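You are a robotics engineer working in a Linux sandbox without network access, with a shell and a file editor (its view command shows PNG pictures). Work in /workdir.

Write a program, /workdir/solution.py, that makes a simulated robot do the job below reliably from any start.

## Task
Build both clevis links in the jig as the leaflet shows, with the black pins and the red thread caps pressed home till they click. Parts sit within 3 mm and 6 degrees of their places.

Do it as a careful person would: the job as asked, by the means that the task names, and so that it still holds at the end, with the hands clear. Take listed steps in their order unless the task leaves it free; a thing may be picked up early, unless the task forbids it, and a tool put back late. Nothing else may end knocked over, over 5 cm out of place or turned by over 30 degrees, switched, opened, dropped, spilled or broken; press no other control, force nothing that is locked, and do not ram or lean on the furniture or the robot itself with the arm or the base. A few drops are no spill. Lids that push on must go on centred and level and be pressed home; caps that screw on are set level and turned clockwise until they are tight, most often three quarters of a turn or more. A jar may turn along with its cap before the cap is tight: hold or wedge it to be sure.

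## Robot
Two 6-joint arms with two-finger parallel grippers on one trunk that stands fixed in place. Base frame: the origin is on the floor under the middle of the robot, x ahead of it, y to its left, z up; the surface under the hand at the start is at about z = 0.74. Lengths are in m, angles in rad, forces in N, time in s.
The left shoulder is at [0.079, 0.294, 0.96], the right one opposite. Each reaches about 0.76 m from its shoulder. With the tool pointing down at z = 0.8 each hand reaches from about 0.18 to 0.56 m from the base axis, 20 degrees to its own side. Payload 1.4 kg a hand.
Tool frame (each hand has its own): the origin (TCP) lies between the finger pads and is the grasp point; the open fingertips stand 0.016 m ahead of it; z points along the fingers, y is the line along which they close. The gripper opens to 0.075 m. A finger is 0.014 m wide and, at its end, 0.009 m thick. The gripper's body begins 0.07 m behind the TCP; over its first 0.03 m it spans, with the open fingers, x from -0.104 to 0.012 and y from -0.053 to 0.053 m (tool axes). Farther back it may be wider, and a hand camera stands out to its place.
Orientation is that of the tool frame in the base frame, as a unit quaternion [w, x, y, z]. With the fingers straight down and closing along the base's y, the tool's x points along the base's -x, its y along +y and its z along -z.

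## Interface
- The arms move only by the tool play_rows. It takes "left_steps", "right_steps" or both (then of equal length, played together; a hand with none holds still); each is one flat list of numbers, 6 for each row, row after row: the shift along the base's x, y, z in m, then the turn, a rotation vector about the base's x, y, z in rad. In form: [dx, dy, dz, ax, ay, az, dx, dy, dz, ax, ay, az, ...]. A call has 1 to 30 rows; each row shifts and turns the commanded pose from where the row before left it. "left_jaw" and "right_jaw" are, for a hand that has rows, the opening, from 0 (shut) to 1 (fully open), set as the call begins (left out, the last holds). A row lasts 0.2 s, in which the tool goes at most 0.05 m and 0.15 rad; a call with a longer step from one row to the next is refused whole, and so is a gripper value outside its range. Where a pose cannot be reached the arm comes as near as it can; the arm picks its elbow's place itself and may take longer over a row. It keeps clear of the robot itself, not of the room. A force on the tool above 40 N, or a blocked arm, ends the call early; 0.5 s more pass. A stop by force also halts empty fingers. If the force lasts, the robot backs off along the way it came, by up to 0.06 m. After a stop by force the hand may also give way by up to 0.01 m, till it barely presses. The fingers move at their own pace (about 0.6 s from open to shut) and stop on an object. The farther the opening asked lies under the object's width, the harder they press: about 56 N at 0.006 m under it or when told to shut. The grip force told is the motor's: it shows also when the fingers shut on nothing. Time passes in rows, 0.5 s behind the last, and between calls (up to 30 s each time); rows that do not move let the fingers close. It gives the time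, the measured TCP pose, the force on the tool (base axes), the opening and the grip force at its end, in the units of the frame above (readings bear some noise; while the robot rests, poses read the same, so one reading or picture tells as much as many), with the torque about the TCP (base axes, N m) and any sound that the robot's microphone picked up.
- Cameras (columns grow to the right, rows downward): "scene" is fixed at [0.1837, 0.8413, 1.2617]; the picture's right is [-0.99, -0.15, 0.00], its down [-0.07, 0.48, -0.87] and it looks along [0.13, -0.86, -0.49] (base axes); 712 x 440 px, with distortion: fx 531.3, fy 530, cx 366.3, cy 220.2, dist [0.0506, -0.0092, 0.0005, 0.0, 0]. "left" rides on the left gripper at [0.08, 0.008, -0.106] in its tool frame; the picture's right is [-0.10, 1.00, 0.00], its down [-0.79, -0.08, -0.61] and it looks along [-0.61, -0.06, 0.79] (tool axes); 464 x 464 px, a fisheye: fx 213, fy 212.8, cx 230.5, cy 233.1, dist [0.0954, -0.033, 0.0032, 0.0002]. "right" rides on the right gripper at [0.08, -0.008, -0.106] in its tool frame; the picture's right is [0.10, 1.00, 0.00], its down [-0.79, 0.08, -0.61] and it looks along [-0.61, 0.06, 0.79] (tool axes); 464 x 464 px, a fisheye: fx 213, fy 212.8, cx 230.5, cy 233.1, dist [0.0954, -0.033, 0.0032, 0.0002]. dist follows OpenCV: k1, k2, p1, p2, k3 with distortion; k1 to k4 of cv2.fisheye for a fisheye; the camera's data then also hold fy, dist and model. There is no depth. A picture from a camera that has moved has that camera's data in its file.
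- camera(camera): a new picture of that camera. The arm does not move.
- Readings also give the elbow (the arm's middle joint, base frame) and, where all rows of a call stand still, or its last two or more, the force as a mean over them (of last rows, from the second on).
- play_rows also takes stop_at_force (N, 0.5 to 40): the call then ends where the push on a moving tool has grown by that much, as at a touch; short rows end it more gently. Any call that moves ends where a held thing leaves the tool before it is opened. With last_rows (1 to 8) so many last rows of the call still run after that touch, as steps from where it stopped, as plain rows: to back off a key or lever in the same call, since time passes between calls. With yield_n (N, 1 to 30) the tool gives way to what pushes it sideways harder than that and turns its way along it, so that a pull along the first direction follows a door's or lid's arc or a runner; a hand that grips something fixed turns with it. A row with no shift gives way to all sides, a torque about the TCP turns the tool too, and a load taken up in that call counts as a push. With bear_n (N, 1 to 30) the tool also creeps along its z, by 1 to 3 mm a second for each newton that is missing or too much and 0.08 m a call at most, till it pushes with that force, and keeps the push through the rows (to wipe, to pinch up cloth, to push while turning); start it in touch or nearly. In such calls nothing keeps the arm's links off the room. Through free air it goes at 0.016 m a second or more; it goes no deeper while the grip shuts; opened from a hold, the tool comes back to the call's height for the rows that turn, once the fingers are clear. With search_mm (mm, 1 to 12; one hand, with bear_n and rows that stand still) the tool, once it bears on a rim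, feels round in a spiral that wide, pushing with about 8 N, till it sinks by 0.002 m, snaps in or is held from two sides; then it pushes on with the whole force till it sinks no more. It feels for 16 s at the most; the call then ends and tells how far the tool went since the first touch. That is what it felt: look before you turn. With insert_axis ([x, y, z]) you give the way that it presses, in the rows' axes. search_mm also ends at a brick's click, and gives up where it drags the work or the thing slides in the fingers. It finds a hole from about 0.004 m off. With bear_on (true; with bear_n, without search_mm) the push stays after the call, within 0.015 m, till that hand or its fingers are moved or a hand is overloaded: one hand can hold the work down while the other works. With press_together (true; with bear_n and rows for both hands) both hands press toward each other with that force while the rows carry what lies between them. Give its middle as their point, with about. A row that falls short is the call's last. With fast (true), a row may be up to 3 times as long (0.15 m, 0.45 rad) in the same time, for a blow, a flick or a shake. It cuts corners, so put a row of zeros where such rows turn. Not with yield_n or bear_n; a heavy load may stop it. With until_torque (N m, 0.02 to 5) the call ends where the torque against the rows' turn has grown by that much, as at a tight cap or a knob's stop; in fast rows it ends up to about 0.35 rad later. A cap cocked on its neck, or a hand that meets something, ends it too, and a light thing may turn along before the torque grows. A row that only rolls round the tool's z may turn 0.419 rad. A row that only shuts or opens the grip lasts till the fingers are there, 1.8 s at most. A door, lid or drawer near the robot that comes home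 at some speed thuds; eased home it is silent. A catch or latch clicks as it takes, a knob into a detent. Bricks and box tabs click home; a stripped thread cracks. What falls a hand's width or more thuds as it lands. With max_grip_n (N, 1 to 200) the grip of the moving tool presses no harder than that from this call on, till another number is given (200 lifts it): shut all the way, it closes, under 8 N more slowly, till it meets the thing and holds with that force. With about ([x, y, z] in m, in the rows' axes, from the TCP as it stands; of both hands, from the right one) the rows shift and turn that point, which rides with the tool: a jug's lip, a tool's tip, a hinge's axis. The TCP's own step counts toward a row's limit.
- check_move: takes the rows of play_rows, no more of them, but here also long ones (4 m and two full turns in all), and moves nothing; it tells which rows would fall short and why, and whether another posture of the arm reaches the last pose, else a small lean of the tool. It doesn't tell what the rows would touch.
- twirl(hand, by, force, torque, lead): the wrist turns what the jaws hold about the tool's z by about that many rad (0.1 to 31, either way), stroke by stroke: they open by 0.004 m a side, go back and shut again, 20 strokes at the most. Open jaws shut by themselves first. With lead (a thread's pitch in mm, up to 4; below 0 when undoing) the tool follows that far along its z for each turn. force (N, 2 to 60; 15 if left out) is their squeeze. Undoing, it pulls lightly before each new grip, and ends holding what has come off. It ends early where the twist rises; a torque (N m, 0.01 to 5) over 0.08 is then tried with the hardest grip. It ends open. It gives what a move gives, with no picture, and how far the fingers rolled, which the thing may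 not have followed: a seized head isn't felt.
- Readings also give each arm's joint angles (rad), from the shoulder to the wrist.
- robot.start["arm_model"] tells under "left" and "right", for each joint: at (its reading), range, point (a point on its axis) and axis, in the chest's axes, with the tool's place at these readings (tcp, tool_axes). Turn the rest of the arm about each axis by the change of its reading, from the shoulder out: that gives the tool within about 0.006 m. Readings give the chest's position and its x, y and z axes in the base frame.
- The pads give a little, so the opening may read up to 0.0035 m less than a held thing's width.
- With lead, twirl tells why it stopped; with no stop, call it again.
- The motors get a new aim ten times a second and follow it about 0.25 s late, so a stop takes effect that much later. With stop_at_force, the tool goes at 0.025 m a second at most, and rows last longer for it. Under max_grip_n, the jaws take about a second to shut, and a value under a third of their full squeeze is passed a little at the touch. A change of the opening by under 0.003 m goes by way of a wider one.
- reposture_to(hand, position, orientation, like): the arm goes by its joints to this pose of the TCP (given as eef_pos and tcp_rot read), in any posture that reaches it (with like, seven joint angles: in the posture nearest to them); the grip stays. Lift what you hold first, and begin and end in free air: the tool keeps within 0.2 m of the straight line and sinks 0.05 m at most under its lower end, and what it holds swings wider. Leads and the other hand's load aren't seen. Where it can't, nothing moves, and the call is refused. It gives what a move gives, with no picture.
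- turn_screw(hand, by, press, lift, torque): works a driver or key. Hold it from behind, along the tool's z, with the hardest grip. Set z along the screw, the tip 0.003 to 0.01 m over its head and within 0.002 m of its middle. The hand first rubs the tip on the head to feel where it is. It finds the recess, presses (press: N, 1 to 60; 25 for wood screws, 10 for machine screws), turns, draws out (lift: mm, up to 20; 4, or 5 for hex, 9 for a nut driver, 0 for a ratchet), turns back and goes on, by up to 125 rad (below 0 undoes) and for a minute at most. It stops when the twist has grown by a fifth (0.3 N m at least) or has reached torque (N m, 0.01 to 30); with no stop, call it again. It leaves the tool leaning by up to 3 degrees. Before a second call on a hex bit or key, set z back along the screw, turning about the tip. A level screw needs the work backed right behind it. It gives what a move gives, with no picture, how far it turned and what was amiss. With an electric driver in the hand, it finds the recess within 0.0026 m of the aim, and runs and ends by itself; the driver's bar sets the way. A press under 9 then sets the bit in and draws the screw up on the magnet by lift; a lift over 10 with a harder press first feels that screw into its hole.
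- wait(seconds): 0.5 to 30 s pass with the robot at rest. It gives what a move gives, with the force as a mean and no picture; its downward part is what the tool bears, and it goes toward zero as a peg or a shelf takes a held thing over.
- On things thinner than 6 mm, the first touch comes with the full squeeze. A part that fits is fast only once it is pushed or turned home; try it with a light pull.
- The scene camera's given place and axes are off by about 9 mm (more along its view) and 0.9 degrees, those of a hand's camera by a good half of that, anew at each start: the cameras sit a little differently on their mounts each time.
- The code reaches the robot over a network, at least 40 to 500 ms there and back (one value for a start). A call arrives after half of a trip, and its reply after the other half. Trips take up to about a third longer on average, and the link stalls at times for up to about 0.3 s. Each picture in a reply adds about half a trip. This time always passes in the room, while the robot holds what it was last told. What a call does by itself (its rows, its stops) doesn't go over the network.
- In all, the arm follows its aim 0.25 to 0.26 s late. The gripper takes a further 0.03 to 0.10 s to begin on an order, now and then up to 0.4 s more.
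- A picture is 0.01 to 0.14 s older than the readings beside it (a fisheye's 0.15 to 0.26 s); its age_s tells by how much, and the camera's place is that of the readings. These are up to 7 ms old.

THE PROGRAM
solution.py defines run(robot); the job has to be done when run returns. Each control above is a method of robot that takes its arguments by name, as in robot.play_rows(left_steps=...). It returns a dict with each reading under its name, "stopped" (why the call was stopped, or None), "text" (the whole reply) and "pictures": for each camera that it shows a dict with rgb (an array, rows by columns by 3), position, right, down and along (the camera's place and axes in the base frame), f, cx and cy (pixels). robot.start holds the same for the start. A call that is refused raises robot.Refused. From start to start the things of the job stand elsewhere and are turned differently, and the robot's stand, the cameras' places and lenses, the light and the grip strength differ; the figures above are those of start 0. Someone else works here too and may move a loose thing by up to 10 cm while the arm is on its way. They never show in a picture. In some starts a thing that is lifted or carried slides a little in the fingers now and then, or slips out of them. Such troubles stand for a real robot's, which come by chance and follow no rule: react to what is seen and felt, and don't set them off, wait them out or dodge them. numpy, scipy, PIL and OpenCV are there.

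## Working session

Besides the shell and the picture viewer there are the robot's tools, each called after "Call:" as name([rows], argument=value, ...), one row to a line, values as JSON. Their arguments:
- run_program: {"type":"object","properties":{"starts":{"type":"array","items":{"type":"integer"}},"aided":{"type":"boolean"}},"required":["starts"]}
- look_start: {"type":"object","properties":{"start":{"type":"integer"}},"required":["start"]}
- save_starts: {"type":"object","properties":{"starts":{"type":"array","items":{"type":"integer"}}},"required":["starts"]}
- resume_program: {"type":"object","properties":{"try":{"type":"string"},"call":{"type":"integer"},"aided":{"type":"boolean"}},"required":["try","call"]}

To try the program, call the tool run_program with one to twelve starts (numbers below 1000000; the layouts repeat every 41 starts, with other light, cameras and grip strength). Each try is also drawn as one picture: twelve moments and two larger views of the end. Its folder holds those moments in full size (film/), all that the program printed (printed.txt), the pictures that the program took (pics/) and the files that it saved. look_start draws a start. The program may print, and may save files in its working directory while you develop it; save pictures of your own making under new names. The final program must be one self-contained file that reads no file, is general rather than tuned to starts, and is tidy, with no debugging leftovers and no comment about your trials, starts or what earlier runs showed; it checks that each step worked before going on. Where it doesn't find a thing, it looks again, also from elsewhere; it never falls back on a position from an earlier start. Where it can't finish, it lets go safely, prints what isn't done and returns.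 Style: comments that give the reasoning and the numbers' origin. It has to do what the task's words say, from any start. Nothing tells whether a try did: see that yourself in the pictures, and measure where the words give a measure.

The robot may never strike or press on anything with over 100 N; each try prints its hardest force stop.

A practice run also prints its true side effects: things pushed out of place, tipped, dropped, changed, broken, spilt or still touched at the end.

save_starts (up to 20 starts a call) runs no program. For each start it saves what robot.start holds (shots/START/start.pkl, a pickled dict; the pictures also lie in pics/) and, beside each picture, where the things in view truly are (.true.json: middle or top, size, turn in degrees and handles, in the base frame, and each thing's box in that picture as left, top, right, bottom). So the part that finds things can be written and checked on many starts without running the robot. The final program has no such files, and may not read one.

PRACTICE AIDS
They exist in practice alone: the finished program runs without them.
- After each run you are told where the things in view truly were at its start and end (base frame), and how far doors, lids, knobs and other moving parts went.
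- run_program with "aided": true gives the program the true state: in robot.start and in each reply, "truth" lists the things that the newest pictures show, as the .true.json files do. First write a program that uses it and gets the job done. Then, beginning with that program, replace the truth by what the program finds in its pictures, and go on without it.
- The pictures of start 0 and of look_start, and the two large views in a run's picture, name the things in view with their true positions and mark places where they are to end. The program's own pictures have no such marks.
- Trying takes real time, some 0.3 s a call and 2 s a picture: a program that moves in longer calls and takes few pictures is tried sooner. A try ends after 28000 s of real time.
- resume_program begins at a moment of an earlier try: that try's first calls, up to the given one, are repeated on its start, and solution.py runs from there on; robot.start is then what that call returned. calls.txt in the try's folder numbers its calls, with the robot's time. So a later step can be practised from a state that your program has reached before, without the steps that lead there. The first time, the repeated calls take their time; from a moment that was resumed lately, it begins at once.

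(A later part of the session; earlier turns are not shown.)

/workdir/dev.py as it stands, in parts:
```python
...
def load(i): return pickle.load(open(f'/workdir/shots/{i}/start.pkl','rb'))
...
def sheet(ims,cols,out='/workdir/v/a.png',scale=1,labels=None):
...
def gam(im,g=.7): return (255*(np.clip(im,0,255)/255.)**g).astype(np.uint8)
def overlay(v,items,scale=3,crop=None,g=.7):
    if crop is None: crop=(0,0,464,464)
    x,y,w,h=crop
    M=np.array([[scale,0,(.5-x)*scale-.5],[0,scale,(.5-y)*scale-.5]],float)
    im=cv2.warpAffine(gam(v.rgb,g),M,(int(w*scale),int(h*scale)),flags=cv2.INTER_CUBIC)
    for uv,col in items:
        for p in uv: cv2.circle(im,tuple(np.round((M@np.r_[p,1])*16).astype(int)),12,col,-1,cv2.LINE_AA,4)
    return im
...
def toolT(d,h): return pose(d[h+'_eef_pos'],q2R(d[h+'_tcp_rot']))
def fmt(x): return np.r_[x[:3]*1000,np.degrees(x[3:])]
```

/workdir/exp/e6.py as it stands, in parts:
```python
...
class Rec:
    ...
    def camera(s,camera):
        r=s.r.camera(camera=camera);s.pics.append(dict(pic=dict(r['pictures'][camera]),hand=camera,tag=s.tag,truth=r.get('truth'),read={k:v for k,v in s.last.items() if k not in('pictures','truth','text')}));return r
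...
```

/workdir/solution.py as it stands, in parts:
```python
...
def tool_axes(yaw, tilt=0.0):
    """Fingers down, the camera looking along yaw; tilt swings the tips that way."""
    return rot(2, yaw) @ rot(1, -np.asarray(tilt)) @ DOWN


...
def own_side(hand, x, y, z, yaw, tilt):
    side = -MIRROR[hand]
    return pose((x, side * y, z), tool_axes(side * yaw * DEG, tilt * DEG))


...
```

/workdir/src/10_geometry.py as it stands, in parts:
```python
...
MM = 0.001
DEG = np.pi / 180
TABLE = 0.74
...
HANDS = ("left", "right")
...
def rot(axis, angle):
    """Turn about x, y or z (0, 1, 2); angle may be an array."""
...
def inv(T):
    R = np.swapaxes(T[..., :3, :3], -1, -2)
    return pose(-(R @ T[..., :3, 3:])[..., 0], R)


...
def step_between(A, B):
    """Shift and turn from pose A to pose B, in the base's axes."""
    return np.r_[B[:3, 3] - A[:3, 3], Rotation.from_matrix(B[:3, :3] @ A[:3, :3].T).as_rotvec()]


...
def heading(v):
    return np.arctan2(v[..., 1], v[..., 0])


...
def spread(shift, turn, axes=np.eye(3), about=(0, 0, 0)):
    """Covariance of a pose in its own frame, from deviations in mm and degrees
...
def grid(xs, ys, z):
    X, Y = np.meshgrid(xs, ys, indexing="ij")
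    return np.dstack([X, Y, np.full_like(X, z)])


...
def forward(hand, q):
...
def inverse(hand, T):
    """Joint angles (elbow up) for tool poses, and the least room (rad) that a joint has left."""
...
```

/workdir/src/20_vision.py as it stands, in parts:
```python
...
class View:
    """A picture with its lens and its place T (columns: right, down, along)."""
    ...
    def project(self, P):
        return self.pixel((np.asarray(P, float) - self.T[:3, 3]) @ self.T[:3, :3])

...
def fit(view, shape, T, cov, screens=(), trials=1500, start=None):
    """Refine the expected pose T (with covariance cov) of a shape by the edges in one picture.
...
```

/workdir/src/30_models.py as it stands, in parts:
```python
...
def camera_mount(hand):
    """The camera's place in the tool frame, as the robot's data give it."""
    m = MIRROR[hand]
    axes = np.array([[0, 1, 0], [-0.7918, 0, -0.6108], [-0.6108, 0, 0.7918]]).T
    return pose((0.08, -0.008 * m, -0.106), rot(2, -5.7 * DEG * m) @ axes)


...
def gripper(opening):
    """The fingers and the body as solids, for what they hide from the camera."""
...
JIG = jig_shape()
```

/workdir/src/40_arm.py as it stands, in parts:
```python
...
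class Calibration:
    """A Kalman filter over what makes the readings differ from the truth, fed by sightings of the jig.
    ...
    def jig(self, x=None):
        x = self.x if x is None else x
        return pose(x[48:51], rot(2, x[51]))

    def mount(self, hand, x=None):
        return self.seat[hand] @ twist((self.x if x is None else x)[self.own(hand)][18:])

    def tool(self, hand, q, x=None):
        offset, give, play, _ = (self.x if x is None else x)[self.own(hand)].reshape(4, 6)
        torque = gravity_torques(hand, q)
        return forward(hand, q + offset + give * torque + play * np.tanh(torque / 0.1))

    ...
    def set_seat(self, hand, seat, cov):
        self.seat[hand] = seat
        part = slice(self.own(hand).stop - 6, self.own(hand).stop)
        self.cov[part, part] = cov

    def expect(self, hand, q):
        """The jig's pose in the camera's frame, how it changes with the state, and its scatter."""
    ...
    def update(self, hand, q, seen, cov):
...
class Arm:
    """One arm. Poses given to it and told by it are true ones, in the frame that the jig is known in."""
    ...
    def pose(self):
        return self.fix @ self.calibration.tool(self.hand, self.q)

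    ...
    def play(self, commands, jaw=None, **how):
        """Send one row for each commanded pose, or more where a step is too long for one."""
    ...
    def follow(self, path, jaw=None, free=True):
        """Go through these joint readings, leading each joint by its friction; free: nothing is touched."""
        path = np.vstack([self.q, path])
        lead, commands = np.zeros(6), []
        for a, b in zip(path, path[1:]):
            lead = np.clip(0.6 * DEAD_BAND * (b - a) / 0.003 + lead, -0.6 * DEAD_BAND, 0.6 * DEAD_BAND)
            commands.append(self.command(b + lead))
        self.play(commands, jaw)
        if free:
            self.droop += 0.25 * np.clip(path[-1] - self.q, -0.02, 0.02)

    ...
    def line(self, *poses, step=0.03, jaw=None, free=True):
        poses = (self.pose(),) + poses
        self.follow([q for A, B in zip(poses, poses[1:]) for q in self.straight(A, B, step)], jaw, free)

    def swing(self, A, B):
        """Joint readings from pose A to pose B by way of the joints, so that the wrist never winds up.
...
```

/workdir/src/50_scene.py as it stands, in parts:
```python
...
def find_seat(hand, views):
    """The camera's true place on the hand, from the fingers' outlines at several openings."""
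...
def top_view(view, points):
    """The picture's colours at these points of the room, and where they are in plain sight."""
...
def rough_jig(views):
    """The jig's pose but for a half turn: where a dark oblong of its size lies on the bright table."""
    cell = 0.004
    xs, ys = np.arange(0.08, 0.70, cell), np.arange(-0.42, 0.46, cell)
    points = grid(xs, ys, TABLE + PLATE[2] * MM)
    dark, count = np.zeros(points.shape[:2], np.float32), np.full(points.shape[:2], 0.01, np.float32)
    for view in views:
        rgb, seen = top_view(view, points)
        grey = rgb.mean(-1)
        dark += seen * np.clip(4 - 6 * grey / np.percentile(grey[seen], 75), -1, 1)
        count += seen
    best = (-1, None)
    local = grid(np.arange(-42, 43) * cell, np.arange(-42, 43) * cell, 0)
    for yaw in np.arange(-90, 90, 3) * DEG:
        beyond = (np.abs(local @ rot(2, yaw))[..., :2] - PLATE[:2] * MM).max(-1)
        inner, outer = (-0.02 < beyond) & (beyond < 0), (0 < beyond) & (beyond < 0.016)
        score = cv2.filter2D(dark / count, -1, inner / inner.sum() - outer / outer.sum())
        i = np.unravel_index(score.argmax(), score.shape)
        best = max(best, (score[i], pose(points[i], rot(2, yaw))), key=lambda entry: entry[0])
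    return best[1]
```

View /workdir/v/a.png

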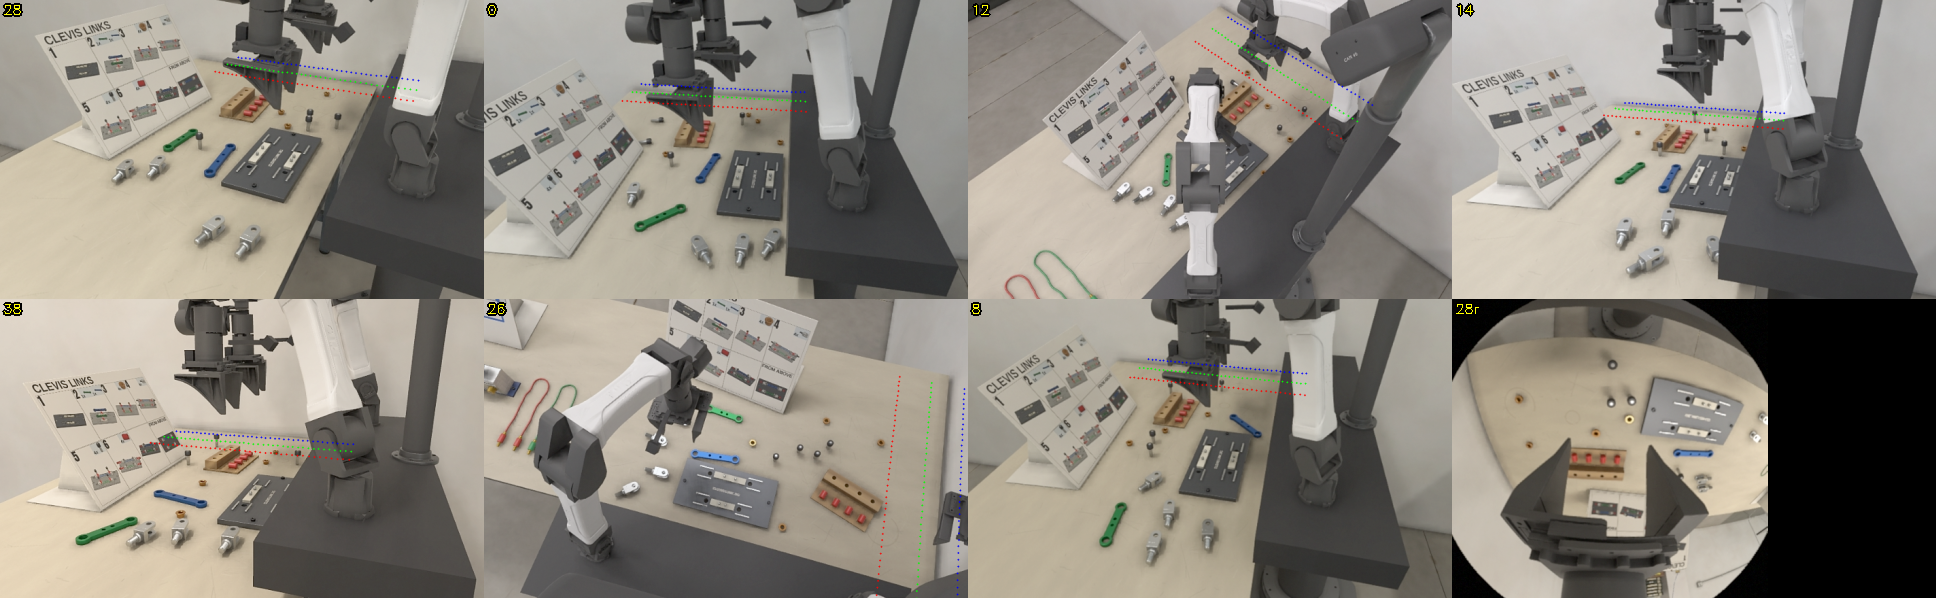

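```bash
cd /workdir && cat >> src/50_scene.py <<'E'


def place_view(calibration, view):
    view.T = calibration.camera(view.hand, view.q)
    view.tool = view.T @ inv(calibration.mount(view.hand))


def sight_jig(calibration, view, screens=()):
    """Fit the jig in a picture. If it shows well, the calibration learns from it, and the
    picture's pose becomes the one that the jig gives."""
    T, J, scatter = calibration.expect(view.hand, view.q)
    place_view(calibration, view)
    screens = [(gripper(view.width), view.tool, 2 * MM), *screens]
    cov = J @ calibration.cov @ J.T + 3 * scatter
    found = fit(view, JIG, calibration.jig(), cov, screens, trials=4000 if np.trace(cov[:3, :3]) > 1e-4 else 500)
    view.sure = found.match > 0.65 and found.length > 350
    if view.sure:
        seen = inv(view.T) @ found.T
        calibration.update(view.hand, view.q, seen, found.cov)
        view.T = calibration.jig() @ inv(seen)
        view.tool = view.T @ inv(calibration.mount(view.hand))
    return found


def calibrate(calibration, views):
    for hand in HANDS:
        calibration.set_seat(hand, *find_seat(hand, [view for view in views if view.hand == hand]))
    for view in views:
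        place_view(calibration, view)
    T = rough_jig(views)
    # The nearest pictures tell which way round the jig lies: its two nests differ in length.
    views = sorted(views, key=lambda view: np.linalg.norm(view.T[:3, 3] - T[:3, 3]))
    turns = [T, T @ pose(R=rot(2, np.pi))]
    votes = [sum(fit(view, JIG, turn, spread(8, 2), [(gripper(view.width), view.tool, 2 * MM)], 4000).match
                 for view in views[:3]) for turn in turns]
    T = turns[np.argmax(votes)]
    calibration.x[48:50], calibration.x[51] = T[:2, 3], heading(T[:3, 0])
    calibration.cov[[48, 49, 51], [48, 49, 51]] = np.array([0.008, 0.008, 0.04]) ** 2
    for view in views:
        sight_jig(calibration, view)
    for view in views:
        if not view.sure:
            place_view(calibration, view)
    return all(sum(view.sure for view in views if view.hand == hand) >= 3 for hand in HANDS)
E
cat >> dev.py <<'E'
def pics(n,start):
    L=pickle.load(open(glob.glob(f'/workdir/runs/{n:03d}_start{start}')[0]+'/log.pkl','rb'));V=[]
    for d in L['pics']:
        v=View(d['pic']);v.hand=h=d['hand'];v.tag=d['tag'];v.q=inverse(h,toolT(d['read'],h))[0];v.width=d['read'][h+'_gripper_width'];v.truth=d['truth'];V.append(v)
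    return V,L['truth']
E
cat > exp/t12.py <<'E'
exec(open('/workdir/dev.py').read())
out={};ims=[]
for st in (0,3,5,10,12,16,19,20,24,25,28,33):
    V,tr=pics(10,st);C=Calibration();S=[v for v in V if v.tag=='survey'];t=time.time()
    ok=calibrate(C,S)
    R=np.array([fmt(step_between(C.tool(v.hand,v.q),v.tool)) for v in S if v.sure])
    print(st,ok,''.join('+' if v.sure else '-' for v in S),(C.x[48:]*[1e3,1e3,1e3,57.3]).round(1),np.sqrt((R**2).mean(0)),round(time.time()-t,1),fmt(step_between(camera_mount('left'),C.mount('left'))).round(1))
    for v in V:
        if v.tag!='survey': sight_jig(C,v)
    for v in V:
        if not v.sure: place_view(C,v)
        v.cache={}
    out[st]=(V,tr,C)
    if st in(0,3,5,19,20,25):
        P=grid(np.arange(.9,.1,-.002),np.arange(.65,-.7,-.002),TABLE+.003);A=[top_view(v,P) for v in S]
        W=np.array([m/np.linalg.norm(P-v.T[:3,3],axis=-1)**8 for (a,m),v in zip(A,S)])+1e-9
        ims.append(gam((np.array([a for a,m in A])*W[...,None]).sum(0)/W.sum(0)[...,None]*(W.sum(0)>1e-3)[...,None]))
sheet(ims,3,scale=.95)
for st in out:
    for v in out[st][0]: v.rgb=v.rgb.astype(np.uint8)
pickle.dump(out,open('/workdir/exp/data10.pkl','wb'))
E
python3 exp/t12.py
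```

```text
0 False -------------- [ 80. 308. 750. 180.] nan 4.1 [-1.1 -4.   1.  -0.2  0.1 -0.2]
3 True +++++++++-++++ [394.1  45.7 749.8  -0.3] [1.07 3.54 0.62 0.16 0.25 0.72] 4.3 [ 1.4 -1.6 -0.6  0.5  0.1 -0.3]
5 True ++-+++++++++++ [390.3  -8.4 749.9  -1.2] [1.15 2.74 0.79 0.17 0.2  0.33] 3.6 [-4.7 -1.4 -3.9  0.3  0.1  0.5]
10 False +++++++ [397.7  52.1 749.7  -0.1] [3.38 1.19 0.63 0.24 0.18 1.15] 2.5 [-4.8 -0.4  9.8  0.7 -0.4  0.3]
12 False +--++++ [304.2 -53.6 750.1   0.4] [2.79 3.99 0.84 0.41 0.33 0.73] 2.4 [-2.4  0.1 -3.5 -0.  -0.3 -0.3]
16 False +++++++ [359.3  -2.8 750.1   0.2] [3.71 2.94 0.79 0.37 0.26 0.45] 2.9 [-0.7  2.7  3.3 -0.1 -0.6 -0.5]
19 True ++-++++++-++++ [390.8  -4.  749.4  -1.2] [1.98 1.74 0.96 0.14 0.22 0.69] 5.0 [ 6.2  1.2 -8.  -0.3 -0.6  0.3]
20 True +++++++++-++++ [391.   46.1 749.9  -0.7] [2.59 2.08 0.97 0.17 0.33 1.71] 5.5 [-1.3  1.5  3.9  0.2 -0.   0.3]
24 False ++-++++ [339.2   0.5 749.8  -0. ] [1.39 2.48 1.21 0.26 0.27 0.45] 3.8 [ 1.  -3.5 -1.8  0.2  0.1  0.4]
25 False -------------- [  80. -376.  750.    0.] nan 4.4 [ 6.4 -5.6 -3.2 -0.2  0.4 -0.4]
28 False +++++++ [353.8 146.7 749.7   0.3] [3.21 1.78 1.17 0.25 0.23 0.35] 3.9 [-8.3 -1.2  6.1  0.7 -0.4  0.1]
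33 False +++++++ [393.3  51.6 749.7   0.2] [3.29 1.95 0.79 0.25 0.24 0.43] 3.6 [ 0.2  1.2  4.   0.3 -0.1 -0.2]/workdir/exp/t12.py:7: RuntimeWarning: Mean of empty slice.
  print(st,ok,''.join('+' if v.sure else '-' for v in S),(C.x[48:]*[1e3,1e3,1e3,57.3]).round(1),np.sqrt((R**2).mean(0)),round(time.time()-t,1),fmt(step_between(camera_mount('left'),C.mount('left'))).round(1))
numpy/_core/_methods.py:144: RuntimeWarning: invalid value encountered in scalar divide
  ret = ret.dtype.type(ret / rcount)
```

View /workdir/v/a.png

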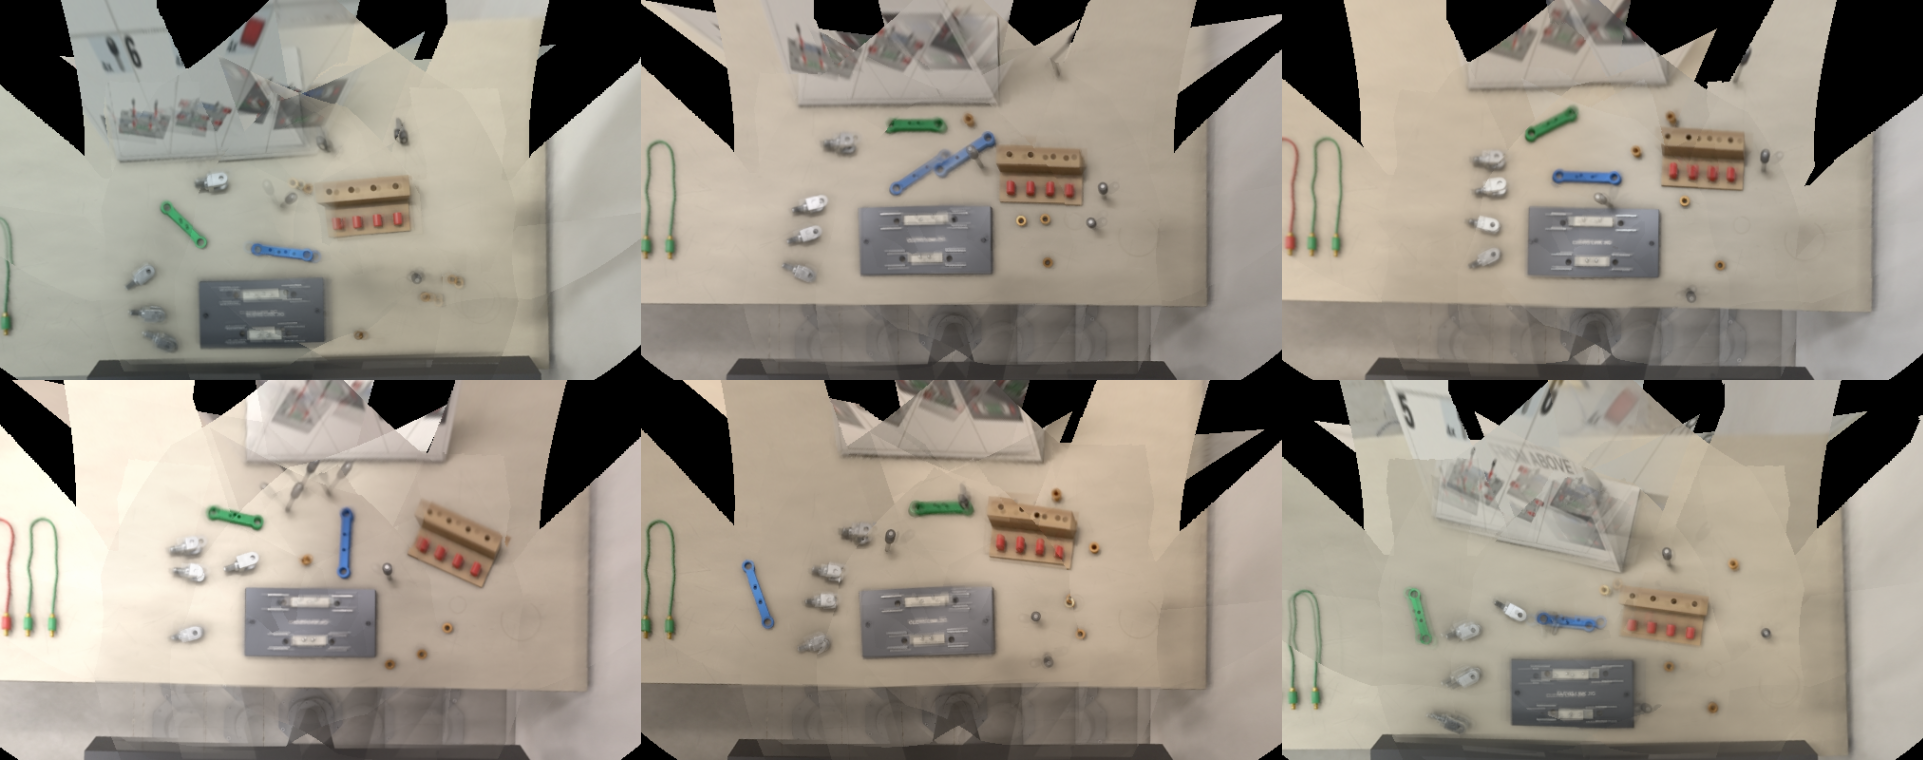

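```bash
cd /workdir && python3 - <<'E'
import re
s=open('src/50_scene.py').read()
s=s.replace("score = cv2.filter2D(dark / count, -1, inner / inner.sum() - outer / outer.sum())","score = cv2.filter2D(dark / count, -1, inner / inner.sum() - outer / outer.sum(), borderType=cv2.BORDER_CONSTANT)")
s=s.replace("np.arange(0.08, 0.70, cell)","np.arange(0.14, 0.70, cell)")
open('src/50_scene.py','w').write(s)
E
cat > exp/t13.py <<'E'
exec(open('/workdir/dev.py').read())
for st in (0,25,20):
    V,tr=pics(10,st);G=[v.T.copy() for v in V];C=Calibration();S=[v for v in V if v.tag=='survey']
    L=pickle.load(open(f'/workdir/runs/010_start{st}/log.pkl','rb'))['pics']
    print(st,calibrate(C,S),(C.x[48:]*[1e3,1e3,1e3,57.3]).round(1))
    if st!=25:
      for v,g,d in zip(V,G,L):
        if v.tag=='survey' and v.hand=='left': print(v.sure,d['pic']['age_s'],fmt(step_between(forward(v.hand,v.q),g@inv(camera_mount(v.hand)))),fmt(step_between(C.tool(v.hand,v.q),v.tool)))
J=[]
for i in range(41):
    s=load(i);V=[]
    for h in HANDS:
        v=View(s['pictures'][h]);v.width=.075;v.tool=v.T@inv(camera_mount(h));V.append(v)
    T=rough_jig(V);J.append((i,round(T[0,3],2),round(T[1,3],2),round(heading(T[:3,0])/DEG)))
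print([tuple(map(float,j)) for j in J])
E
python3 exp/t13.py
```

```text
0 True [235.7  97.9 749.8  -0.9]
True 0.229 [ 0.21 -0.23  0.09 -0.03 -0.14  0.11] [ 0.23  0.08 -0.05 -0.53 -0.21  0.24]
True 0.212 [ 0.41 -1.08 -0.05 -0.01 -0.1  -0.07] [-0.32  0.11  1.83 -0.17 -0.07  0.22]
True 0.223 [-0.57 -0.91  0.14 -0.13  0.06  0.26] [ 1.19  1.86  1.28  0.02 -0.08  0.51]
True 0.222 [-0.4  -1.49  0.05 -0.21 -0.    0.07] [ 1.49 -0.07  0.6   0.07 -0.21  0.14]
True 0.224 [ 0.06 -0.49 -0.35 -0.14 -0.07  0.13] [-0.65  2.25  0.94 -0.09 -0.29  0.23]
True 0.224 [ 0.38  0.08  0.07  0.01 -0.14  0.07] [ 9.4   5.21 -1.42 -0.24 -0.18  3.11]
True 0.219 [-0.21  0.08  0.07 -0.04 -0.2  -0.03] [ 1.87  1.76 -1.52 -0.17  0.08 -0.03]
25 True [232.5  53.9 749.8   1.4]
20 True [391.   46.1 749.9  -0.7]
True 0.215 [ 1.39 -0.27 -0.21 -0.05 -0.14  0.  ] [-0.08  1.15  0.67 -0.27 -0.22  0.13]
True 0.224 [ 0.99  0.82 -0.31 -0.02 -0.1   0.2 ] [-2.01  1.48  1.06 -0.14  0.18  0.3 ]
True 0.22 [ 0.26 -0.66  0.29 -0.19  0.06  0.06] [-3.62  0.68  0.7  -0.    0.02  1.16]
True 0.229 [-0.76 -1.5  -0.29 -0.22  0.06 -0.04] [-2.13  3.19  0.73 -0.07 -0.19  3.62]
True 0.232 [ 1.33  0.35  0.14 -0.14 -0.1   0.16] [-1.68 -0.7   1.32 -0.13 -0.43  0.88]
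True 0.238 [ 1.01  0.19  0.21 -0.01 -0.13  0.13] [ 2.78 -0.38 -0.93  0.25 -0.11  3.34]
True 0.223 [ 1.26  0.06 -0.46 -0.11 -0.05  0.1 ] [-2.17  1.41 -1.78 -0.09 -0.04  1.27]
[(0.0, 0.25, 0.1, 0.0), (1.0, 0.34, 0.0, 0.0), (2.0, 0.35, 0.09, 6.0), (3.0, 0.39, 0.09, 0.0), (4.0, 0.38, 0.08, 0.0), (5.0, 0.2, -0.28, 0.0), (6.0, 0.2, -0.08, 3.0), (7.0, 0.3, -0.02, 0.0), (8.0, 0.28, 0.11, 0.0), (9.0, 0.5, -0.09, -3.0), (10.0, 0.2, 0.23, 3.0), (11.0, 0.21, 0.03, 0.0), (12.0, 0.29, -0.03, 0.0), (13.0, 0.51, -0.24, 3.0), (14.0, 0.21, 0.04, 0.0), (15.0, 0.34, -0.02, 0.0), (16.0, 0.32, -0.01, 0.0), (17.0, 0.2, 0.1, 3.0), (18.0, 0.3, 0.1, 0.0), (19.0, 0.2, -0.13, 0.0), (20.0, 0.4, 0.05, 3.0), (21.0, 0.29, 0.15, 0.0), (22.0, 0.36, 0.05, 3.0), (23.0, 0.49, -0.16, -3.0), (24.0, 0.14, -0.28, 3.0), (25.0, 0.21, 0.04, 0.0), (26.0, 0.3, 0.05, 3.0), (27.0, 0.24, 0.1, 0.0), (28.0, 0.32, 0.16, 0.0), (29.0, 0.33, 0.08, 0.0), (30.0, 0.34, 0.15, 0.0), (31.0, 0.38, 0.0, 3.0), (32.0, 0.29, 0.01, 0.0), (33.0, 0.2, 0.06, 0.0), (34.0, 0.5, -0.27, 0.0), (35.0, 0.28, 0.14, 0.0), (36.0, 0.48, -0.26, 0.0), (37.0, 0.34, -0.08, 0.0), (38.0, 0.25, 0.04, 3.0), (39.0, 0.34, 0.05, 3.0), (40.0, 0.2, -0.28, 0.0)]
```

```bash
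cd /workdir && python3 - <<'E'
s=open('src/40_arm.py').read()
s=s.replace("        self.play(commands, jaw)\n","        # A picture is a quarter of a second old; the still row lets the arm come to rest before one.\n        self.play(commands + commands[-1:], jaw)\n")
open('src/40_arm.py','w').write(s)
E
cat > exp/e7.py <<'E'
import pickle,time
def run(robot):
    C=Calibration();A={h:Arm(robot,h,C) for h in HANDS};t0=time.time();out=[]
    A['right'].follow(A['right'].swing(A['right'].pose(),own_side('right',.3,.33,.96,0,0)))
    a=A['left'];h='left'
    for jaw in (.075,.025):
      a.line(pose((.33,.15,.88),tool_axes(-.5)),jaw=jaw)
      cases=[(.1,.77,-90,0,0),(.1,.77,0,0,0),(.1,.77,-45,0,0)]
      if jaw<.05: cases+=[(.1,z,-90,0,0) for z in(.755,.79,.82,.86,.9,.95)]+[(y,.77,-90,0,0) for y in(-.1,0,.2,.3)]+[(.1,.77,-90,t,0) for t in(-30,-15,15,30,45)]+\
         [(.1,.77,y,0,0) for y in (-120,-105,-75,-60,-30,30,60)]+[(.1,.77,-90,0,r) for r in(5,10,20)]+[(.1,.77,0,t,0) for t in(-30,-15,15,30,45)]+[(.3,.77,0,t,0) for t in(-30,0,15,30,45)]+[(.1,z,0,0,0) for z in(.82,.86,.9,.95)]+[(.0,.77,-90,45,0),(.0,.77,-75,45,0),(.0,.77,-105,45,0)]
      for y,z,yaw,tilt,lean in cases:
        lo,hi=.10,.42;why=''
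        for k in range(7):
            x=(lo+hi)/2;T=pose((x,y,z),rot(1,lean*DEG)@tool_axes(yaw*DEG,tilt*DEG))
            t=robot.check_move(left_steps=step_between(a.aim,T).tolist())['text']
            if 'every row' in t: hi=x
            else: lo=x;why=t.split('row 1: ')[-1].split(';')[0][-22:]
        out.append((jaw,y,z,yaw,tilt,lean,round(hi,3),why))
    pickle.dump(out,open('log.pkl','wb'));open('out.txt','w').write('\n'.join(map(str,out)))
E
cat src/[1-5]*.py exp/e7.py > solution.py
```

```text
(no output)
```

Call:
run_program(starts=[25], aided=true)

```text
start 25: the program ran to its end; ended at 36 s after 339 calls; force stops 0; side effects: none; picture: runs/011_start25/film.png
truly, at the start (base frame, m): blue link bar middle [0.396, 0.061, 0.745], turned -96.0 degrees; bronze bush middle [0.463, -0.033, 0.745], turned 29.0 degrees; steel clevis fork middle [0.179, 0.316, 0.752], turned 71.0 degrees; bronze bush middle [0.516, -0.304, 0.745], turned 155.0 degrees; steel clevis fork middle [0.271, 0.287, 0.752], turned 119.0 degrees; green link bar middle [0.399, 0.374, 0.745], turned 15.0 degrees; bronze bush middle [0.301, -0.164, 0.745], turned 111.0 degrees; steel clevis fork middle [0.419, 0.191, 0.752], turned 61.0 degrees; bronze bush middle [0.214, -0.253, 0.745], turned -7.0 degrees; steel clevis fork middle [0.369, 0.287, 0.752], turned 112.0 degrees; black lock pin middle [0.367, -0.367, 0.761], turned -108.0 degrees; red thread cap middle [0.388, -0.091, 0.754], turned -99.0 degrees; black lock pin middle [0.518, -0.169, 0.761], turned -65.0 degrees; red thread cap middle [0.381, -0.131, 0.754], turned -99.0 degrees; black lock pin middle [0.221, -0.103, 0.761], turned 60.0 degrees; red thread cap middle [0.375, -0.17,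 0.754], turned -99.0 degrees
truly, at the end (base frame, m): blue link bar middle [0.396, 0.061, 0.745], turned -96.0 degrees; bronze bush middle [0.463, -0.033, 0.745], turned 29.0 degrees; steel clevis fork middle [0.179, 0.316, 0.752], turned 71.0 degrees; bronze bush middle [0.516, -0.304, 0.745], turned 155.0 degrees; steel clevis fork middle [0.271, 0.287, 0.752], turned 119.0 degrees; green link bar middle [0.399, 0.374, 0.745], turned 15.0 degrees; bronze bush middle [0.301, -0.164, 0.745], turned 111.0 degrees; steel clevis fork middle [0.419, 0.191, 0.752], turned 61.0 degrees; bronze bush middle [0.214, -0.253, 0.745], turned -7.0 degrees; steel clevis fork middle [0.369, 0.287, 0.752], turned 112.0 degrees; black lock pin middle [0.367, -0.367, 0.761], turned -108.0 degrees; red thread cap middle [0.388, -0.091, 0.754], turned -99.0 degrees; black lock pin middle [0.518, -0.169, 0.761], turned -65.0 degrees; red thread cap middle [0.381, -0.131, 0.754], turned -99.0 degrees; black lock pin middle [0.221, -0.103, 0.761], turned 60.0 degrees; red thread cap middle [0.375, -0.17, 0.754], turned -99.0 degrees
```

```bash
cd /workdir; sed "s/meet the robot's body/B/" runs/011_start25/out.txt | tr -d "'\"" | paste - - 
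```

```text
(0.075, 0.1, 0.77, -90, 0, 0, 0.227,  B)	(0.075, 0.1, 0.77, 0, 0, 0, 0.175,  B)
(0.075, 0.1, 0.77, -45, 0, 0, 0.213,  B)	(0.025, 0.1, 0.77, -90, 0, 0, 0.215,  B)
(0.025, 0.1, 0.77, 0, 0, 0, 0.175,  B)	(0.025, 0.1, 0.77, -45, 0, 0, 0.195,  B)
(0.025, 0.1, 0.755, -90, 0, 0, 0.218,  B)	(0.025, 0.1, 0.79, -90, 0, 0, 0.213,  B)
(0.025, 0.1, 0.82, -90, 0, 0, 0.2,  B)	(0.025, 0.1, 0.86, -90, 0, 0, 0.185,  B)
(0.025, 0.1, 0.9, -90, 0, 0, 0.103, )	(0.025, 0.1, 0.95, -90, 0, 0, 0.103, )
(0.025, -0.1, 0.77, -90, 0, 0, 0.218,  B)	(0.025, 0, 0.77, -90, 0, 0, 0.215,  B)
(0.025, 0.2, 0.77, -90, 0, 0, 0.215,  B)	(0.025, 0.3, 0.77, -90, 0, 0, 0.215,  B)
(0.025, 0.1, 0.77, -90, -30, 0, 0.215,  B)	(0.025, 0.1, 0.77, -90, -15, 0, 0.215,  B)
(0.025, 0.1, 0.77, -90, 15, 0, 0.213,  B)	(0.025, 0.1, 0.77, -90, 30, 0, 0.213,  B)
(0.025, 0.1, 0.77, -90, 45, 0, 0.215,  B)	(0.025, 0.1, 0.77, -120, 0, 0, 0.245,  B)
(0.025, 0.1, 0.77, -105, 0, 0, 0.23,  B)	(0.025, 0.1, 0.77, -75, 0, 0, 0.208,  B)
(0.025, 0.1, 0.77, -60, 0, 0, 0.2,  B)	(0.025, 0.1, 0.77, -30, 0, 0, 0.19,  B)
(0.025, 0.1, 0.77, 30, 0, 0, 0.188,  B)	(0.025, 0.1, 0.77, 60, 0, 0, 0.2,  B)
(0.025, 0.1, 0.77, -90, 0, 5, 0.208,  B)	(0.025, 0.1, 0.77, -90, 0, 10, 0.203,  B)
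(0.025, 0.1, 0.77, -90, 0, 20, 0.19,  B)	(0.025, 0.1, 0.77, 0, -30, 0, 0.16,  B)
(0.025, 0.1, 0.77, 0, -15, 0, 0.165,  B)	(0.025, 0.1, 0.77, 0, 15, 0, 0.285,  B)
(0.025, 0.1, 0.77, 0, 30, 0, 0.315,  B)	(0.025, 0.1, 0.77, 0, 45, 0, 0.322,  B)
(0.025, 0.3, 0.77, 0, -30, 0, 0.16,  B)	(0.025, 0.3, 0.77, 0, 0, 0, 0.208,  B)
(0.025, 0.3, 0.77, 0, 15, 0, 0.288,  B)	(0.025, 0.3, 0.77, 0, 30, 0, 0.315,  B)
(0.025, 0.3, 0.77, 0, 45, 0, 0.322,  B)	(0.025, 0.1, 0.82, 0, 0, 0, 0.17,  B)
(0.025, 0.1, 0.86, 0, 0, 0, 0.17,  B)	(0.025, 0.1, 0.9, 0, 0, 0, 0.103, )
(0.025, 0.1, 0.95, 0, 0, 0, 0.103, )	(0.025, 0.0, 0.77, -90, 45, 0, 0.215,  B)
(0.025, 0.0, 0.77, -75, 45, 0, 0.23,  B)	(0.025, 0.0, 0.77, -105, 45, 0, 0.21,  B)
```

```bash
cd /workdir
python3 exp/t12.py >/dev/null 2>&1; cat > exp/t14.py <<'E'
exec(open('/workdir/dev.py').read())
D=pickle.load(open('/workdir/exp/data10.pkl','rb'));ims=[];lab=[]
def target(v,tr):
    c=[t for t in tr if v.tag.startswith(t['name'])];return min(c,key=lambda t:np.linalg.norm(v.tool[:2,3]-t['centre'][:2]))
def crop(v,p,mm,size=240):
    u=v.project(np.array(p));w=mm*MM/np.linalg.norm(v.T[:3,3]-p)*213
    return overlay(v,[],size/w,(u[0]-w/2,u[1]-w/2,w,w))[::-1,::-1]
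if __name__=='__main__':
  for name,mm,n in(('steel',85,16),('black',62,8),('bronze',36,8),('red',50,8)):
    k=0
    for st in (19,20,0,3,25,5):
        V,tr,C=D[st]
        for v in V:
            if v.tag.startswith(name) and k<n: ims.append(crop(v,target(v,tr)['centre'],mm));lab.append(st);k+=1
  sheet(ims,8,labels=lab)
E
python3 exp/t14.py
```

```text
(no output)
```

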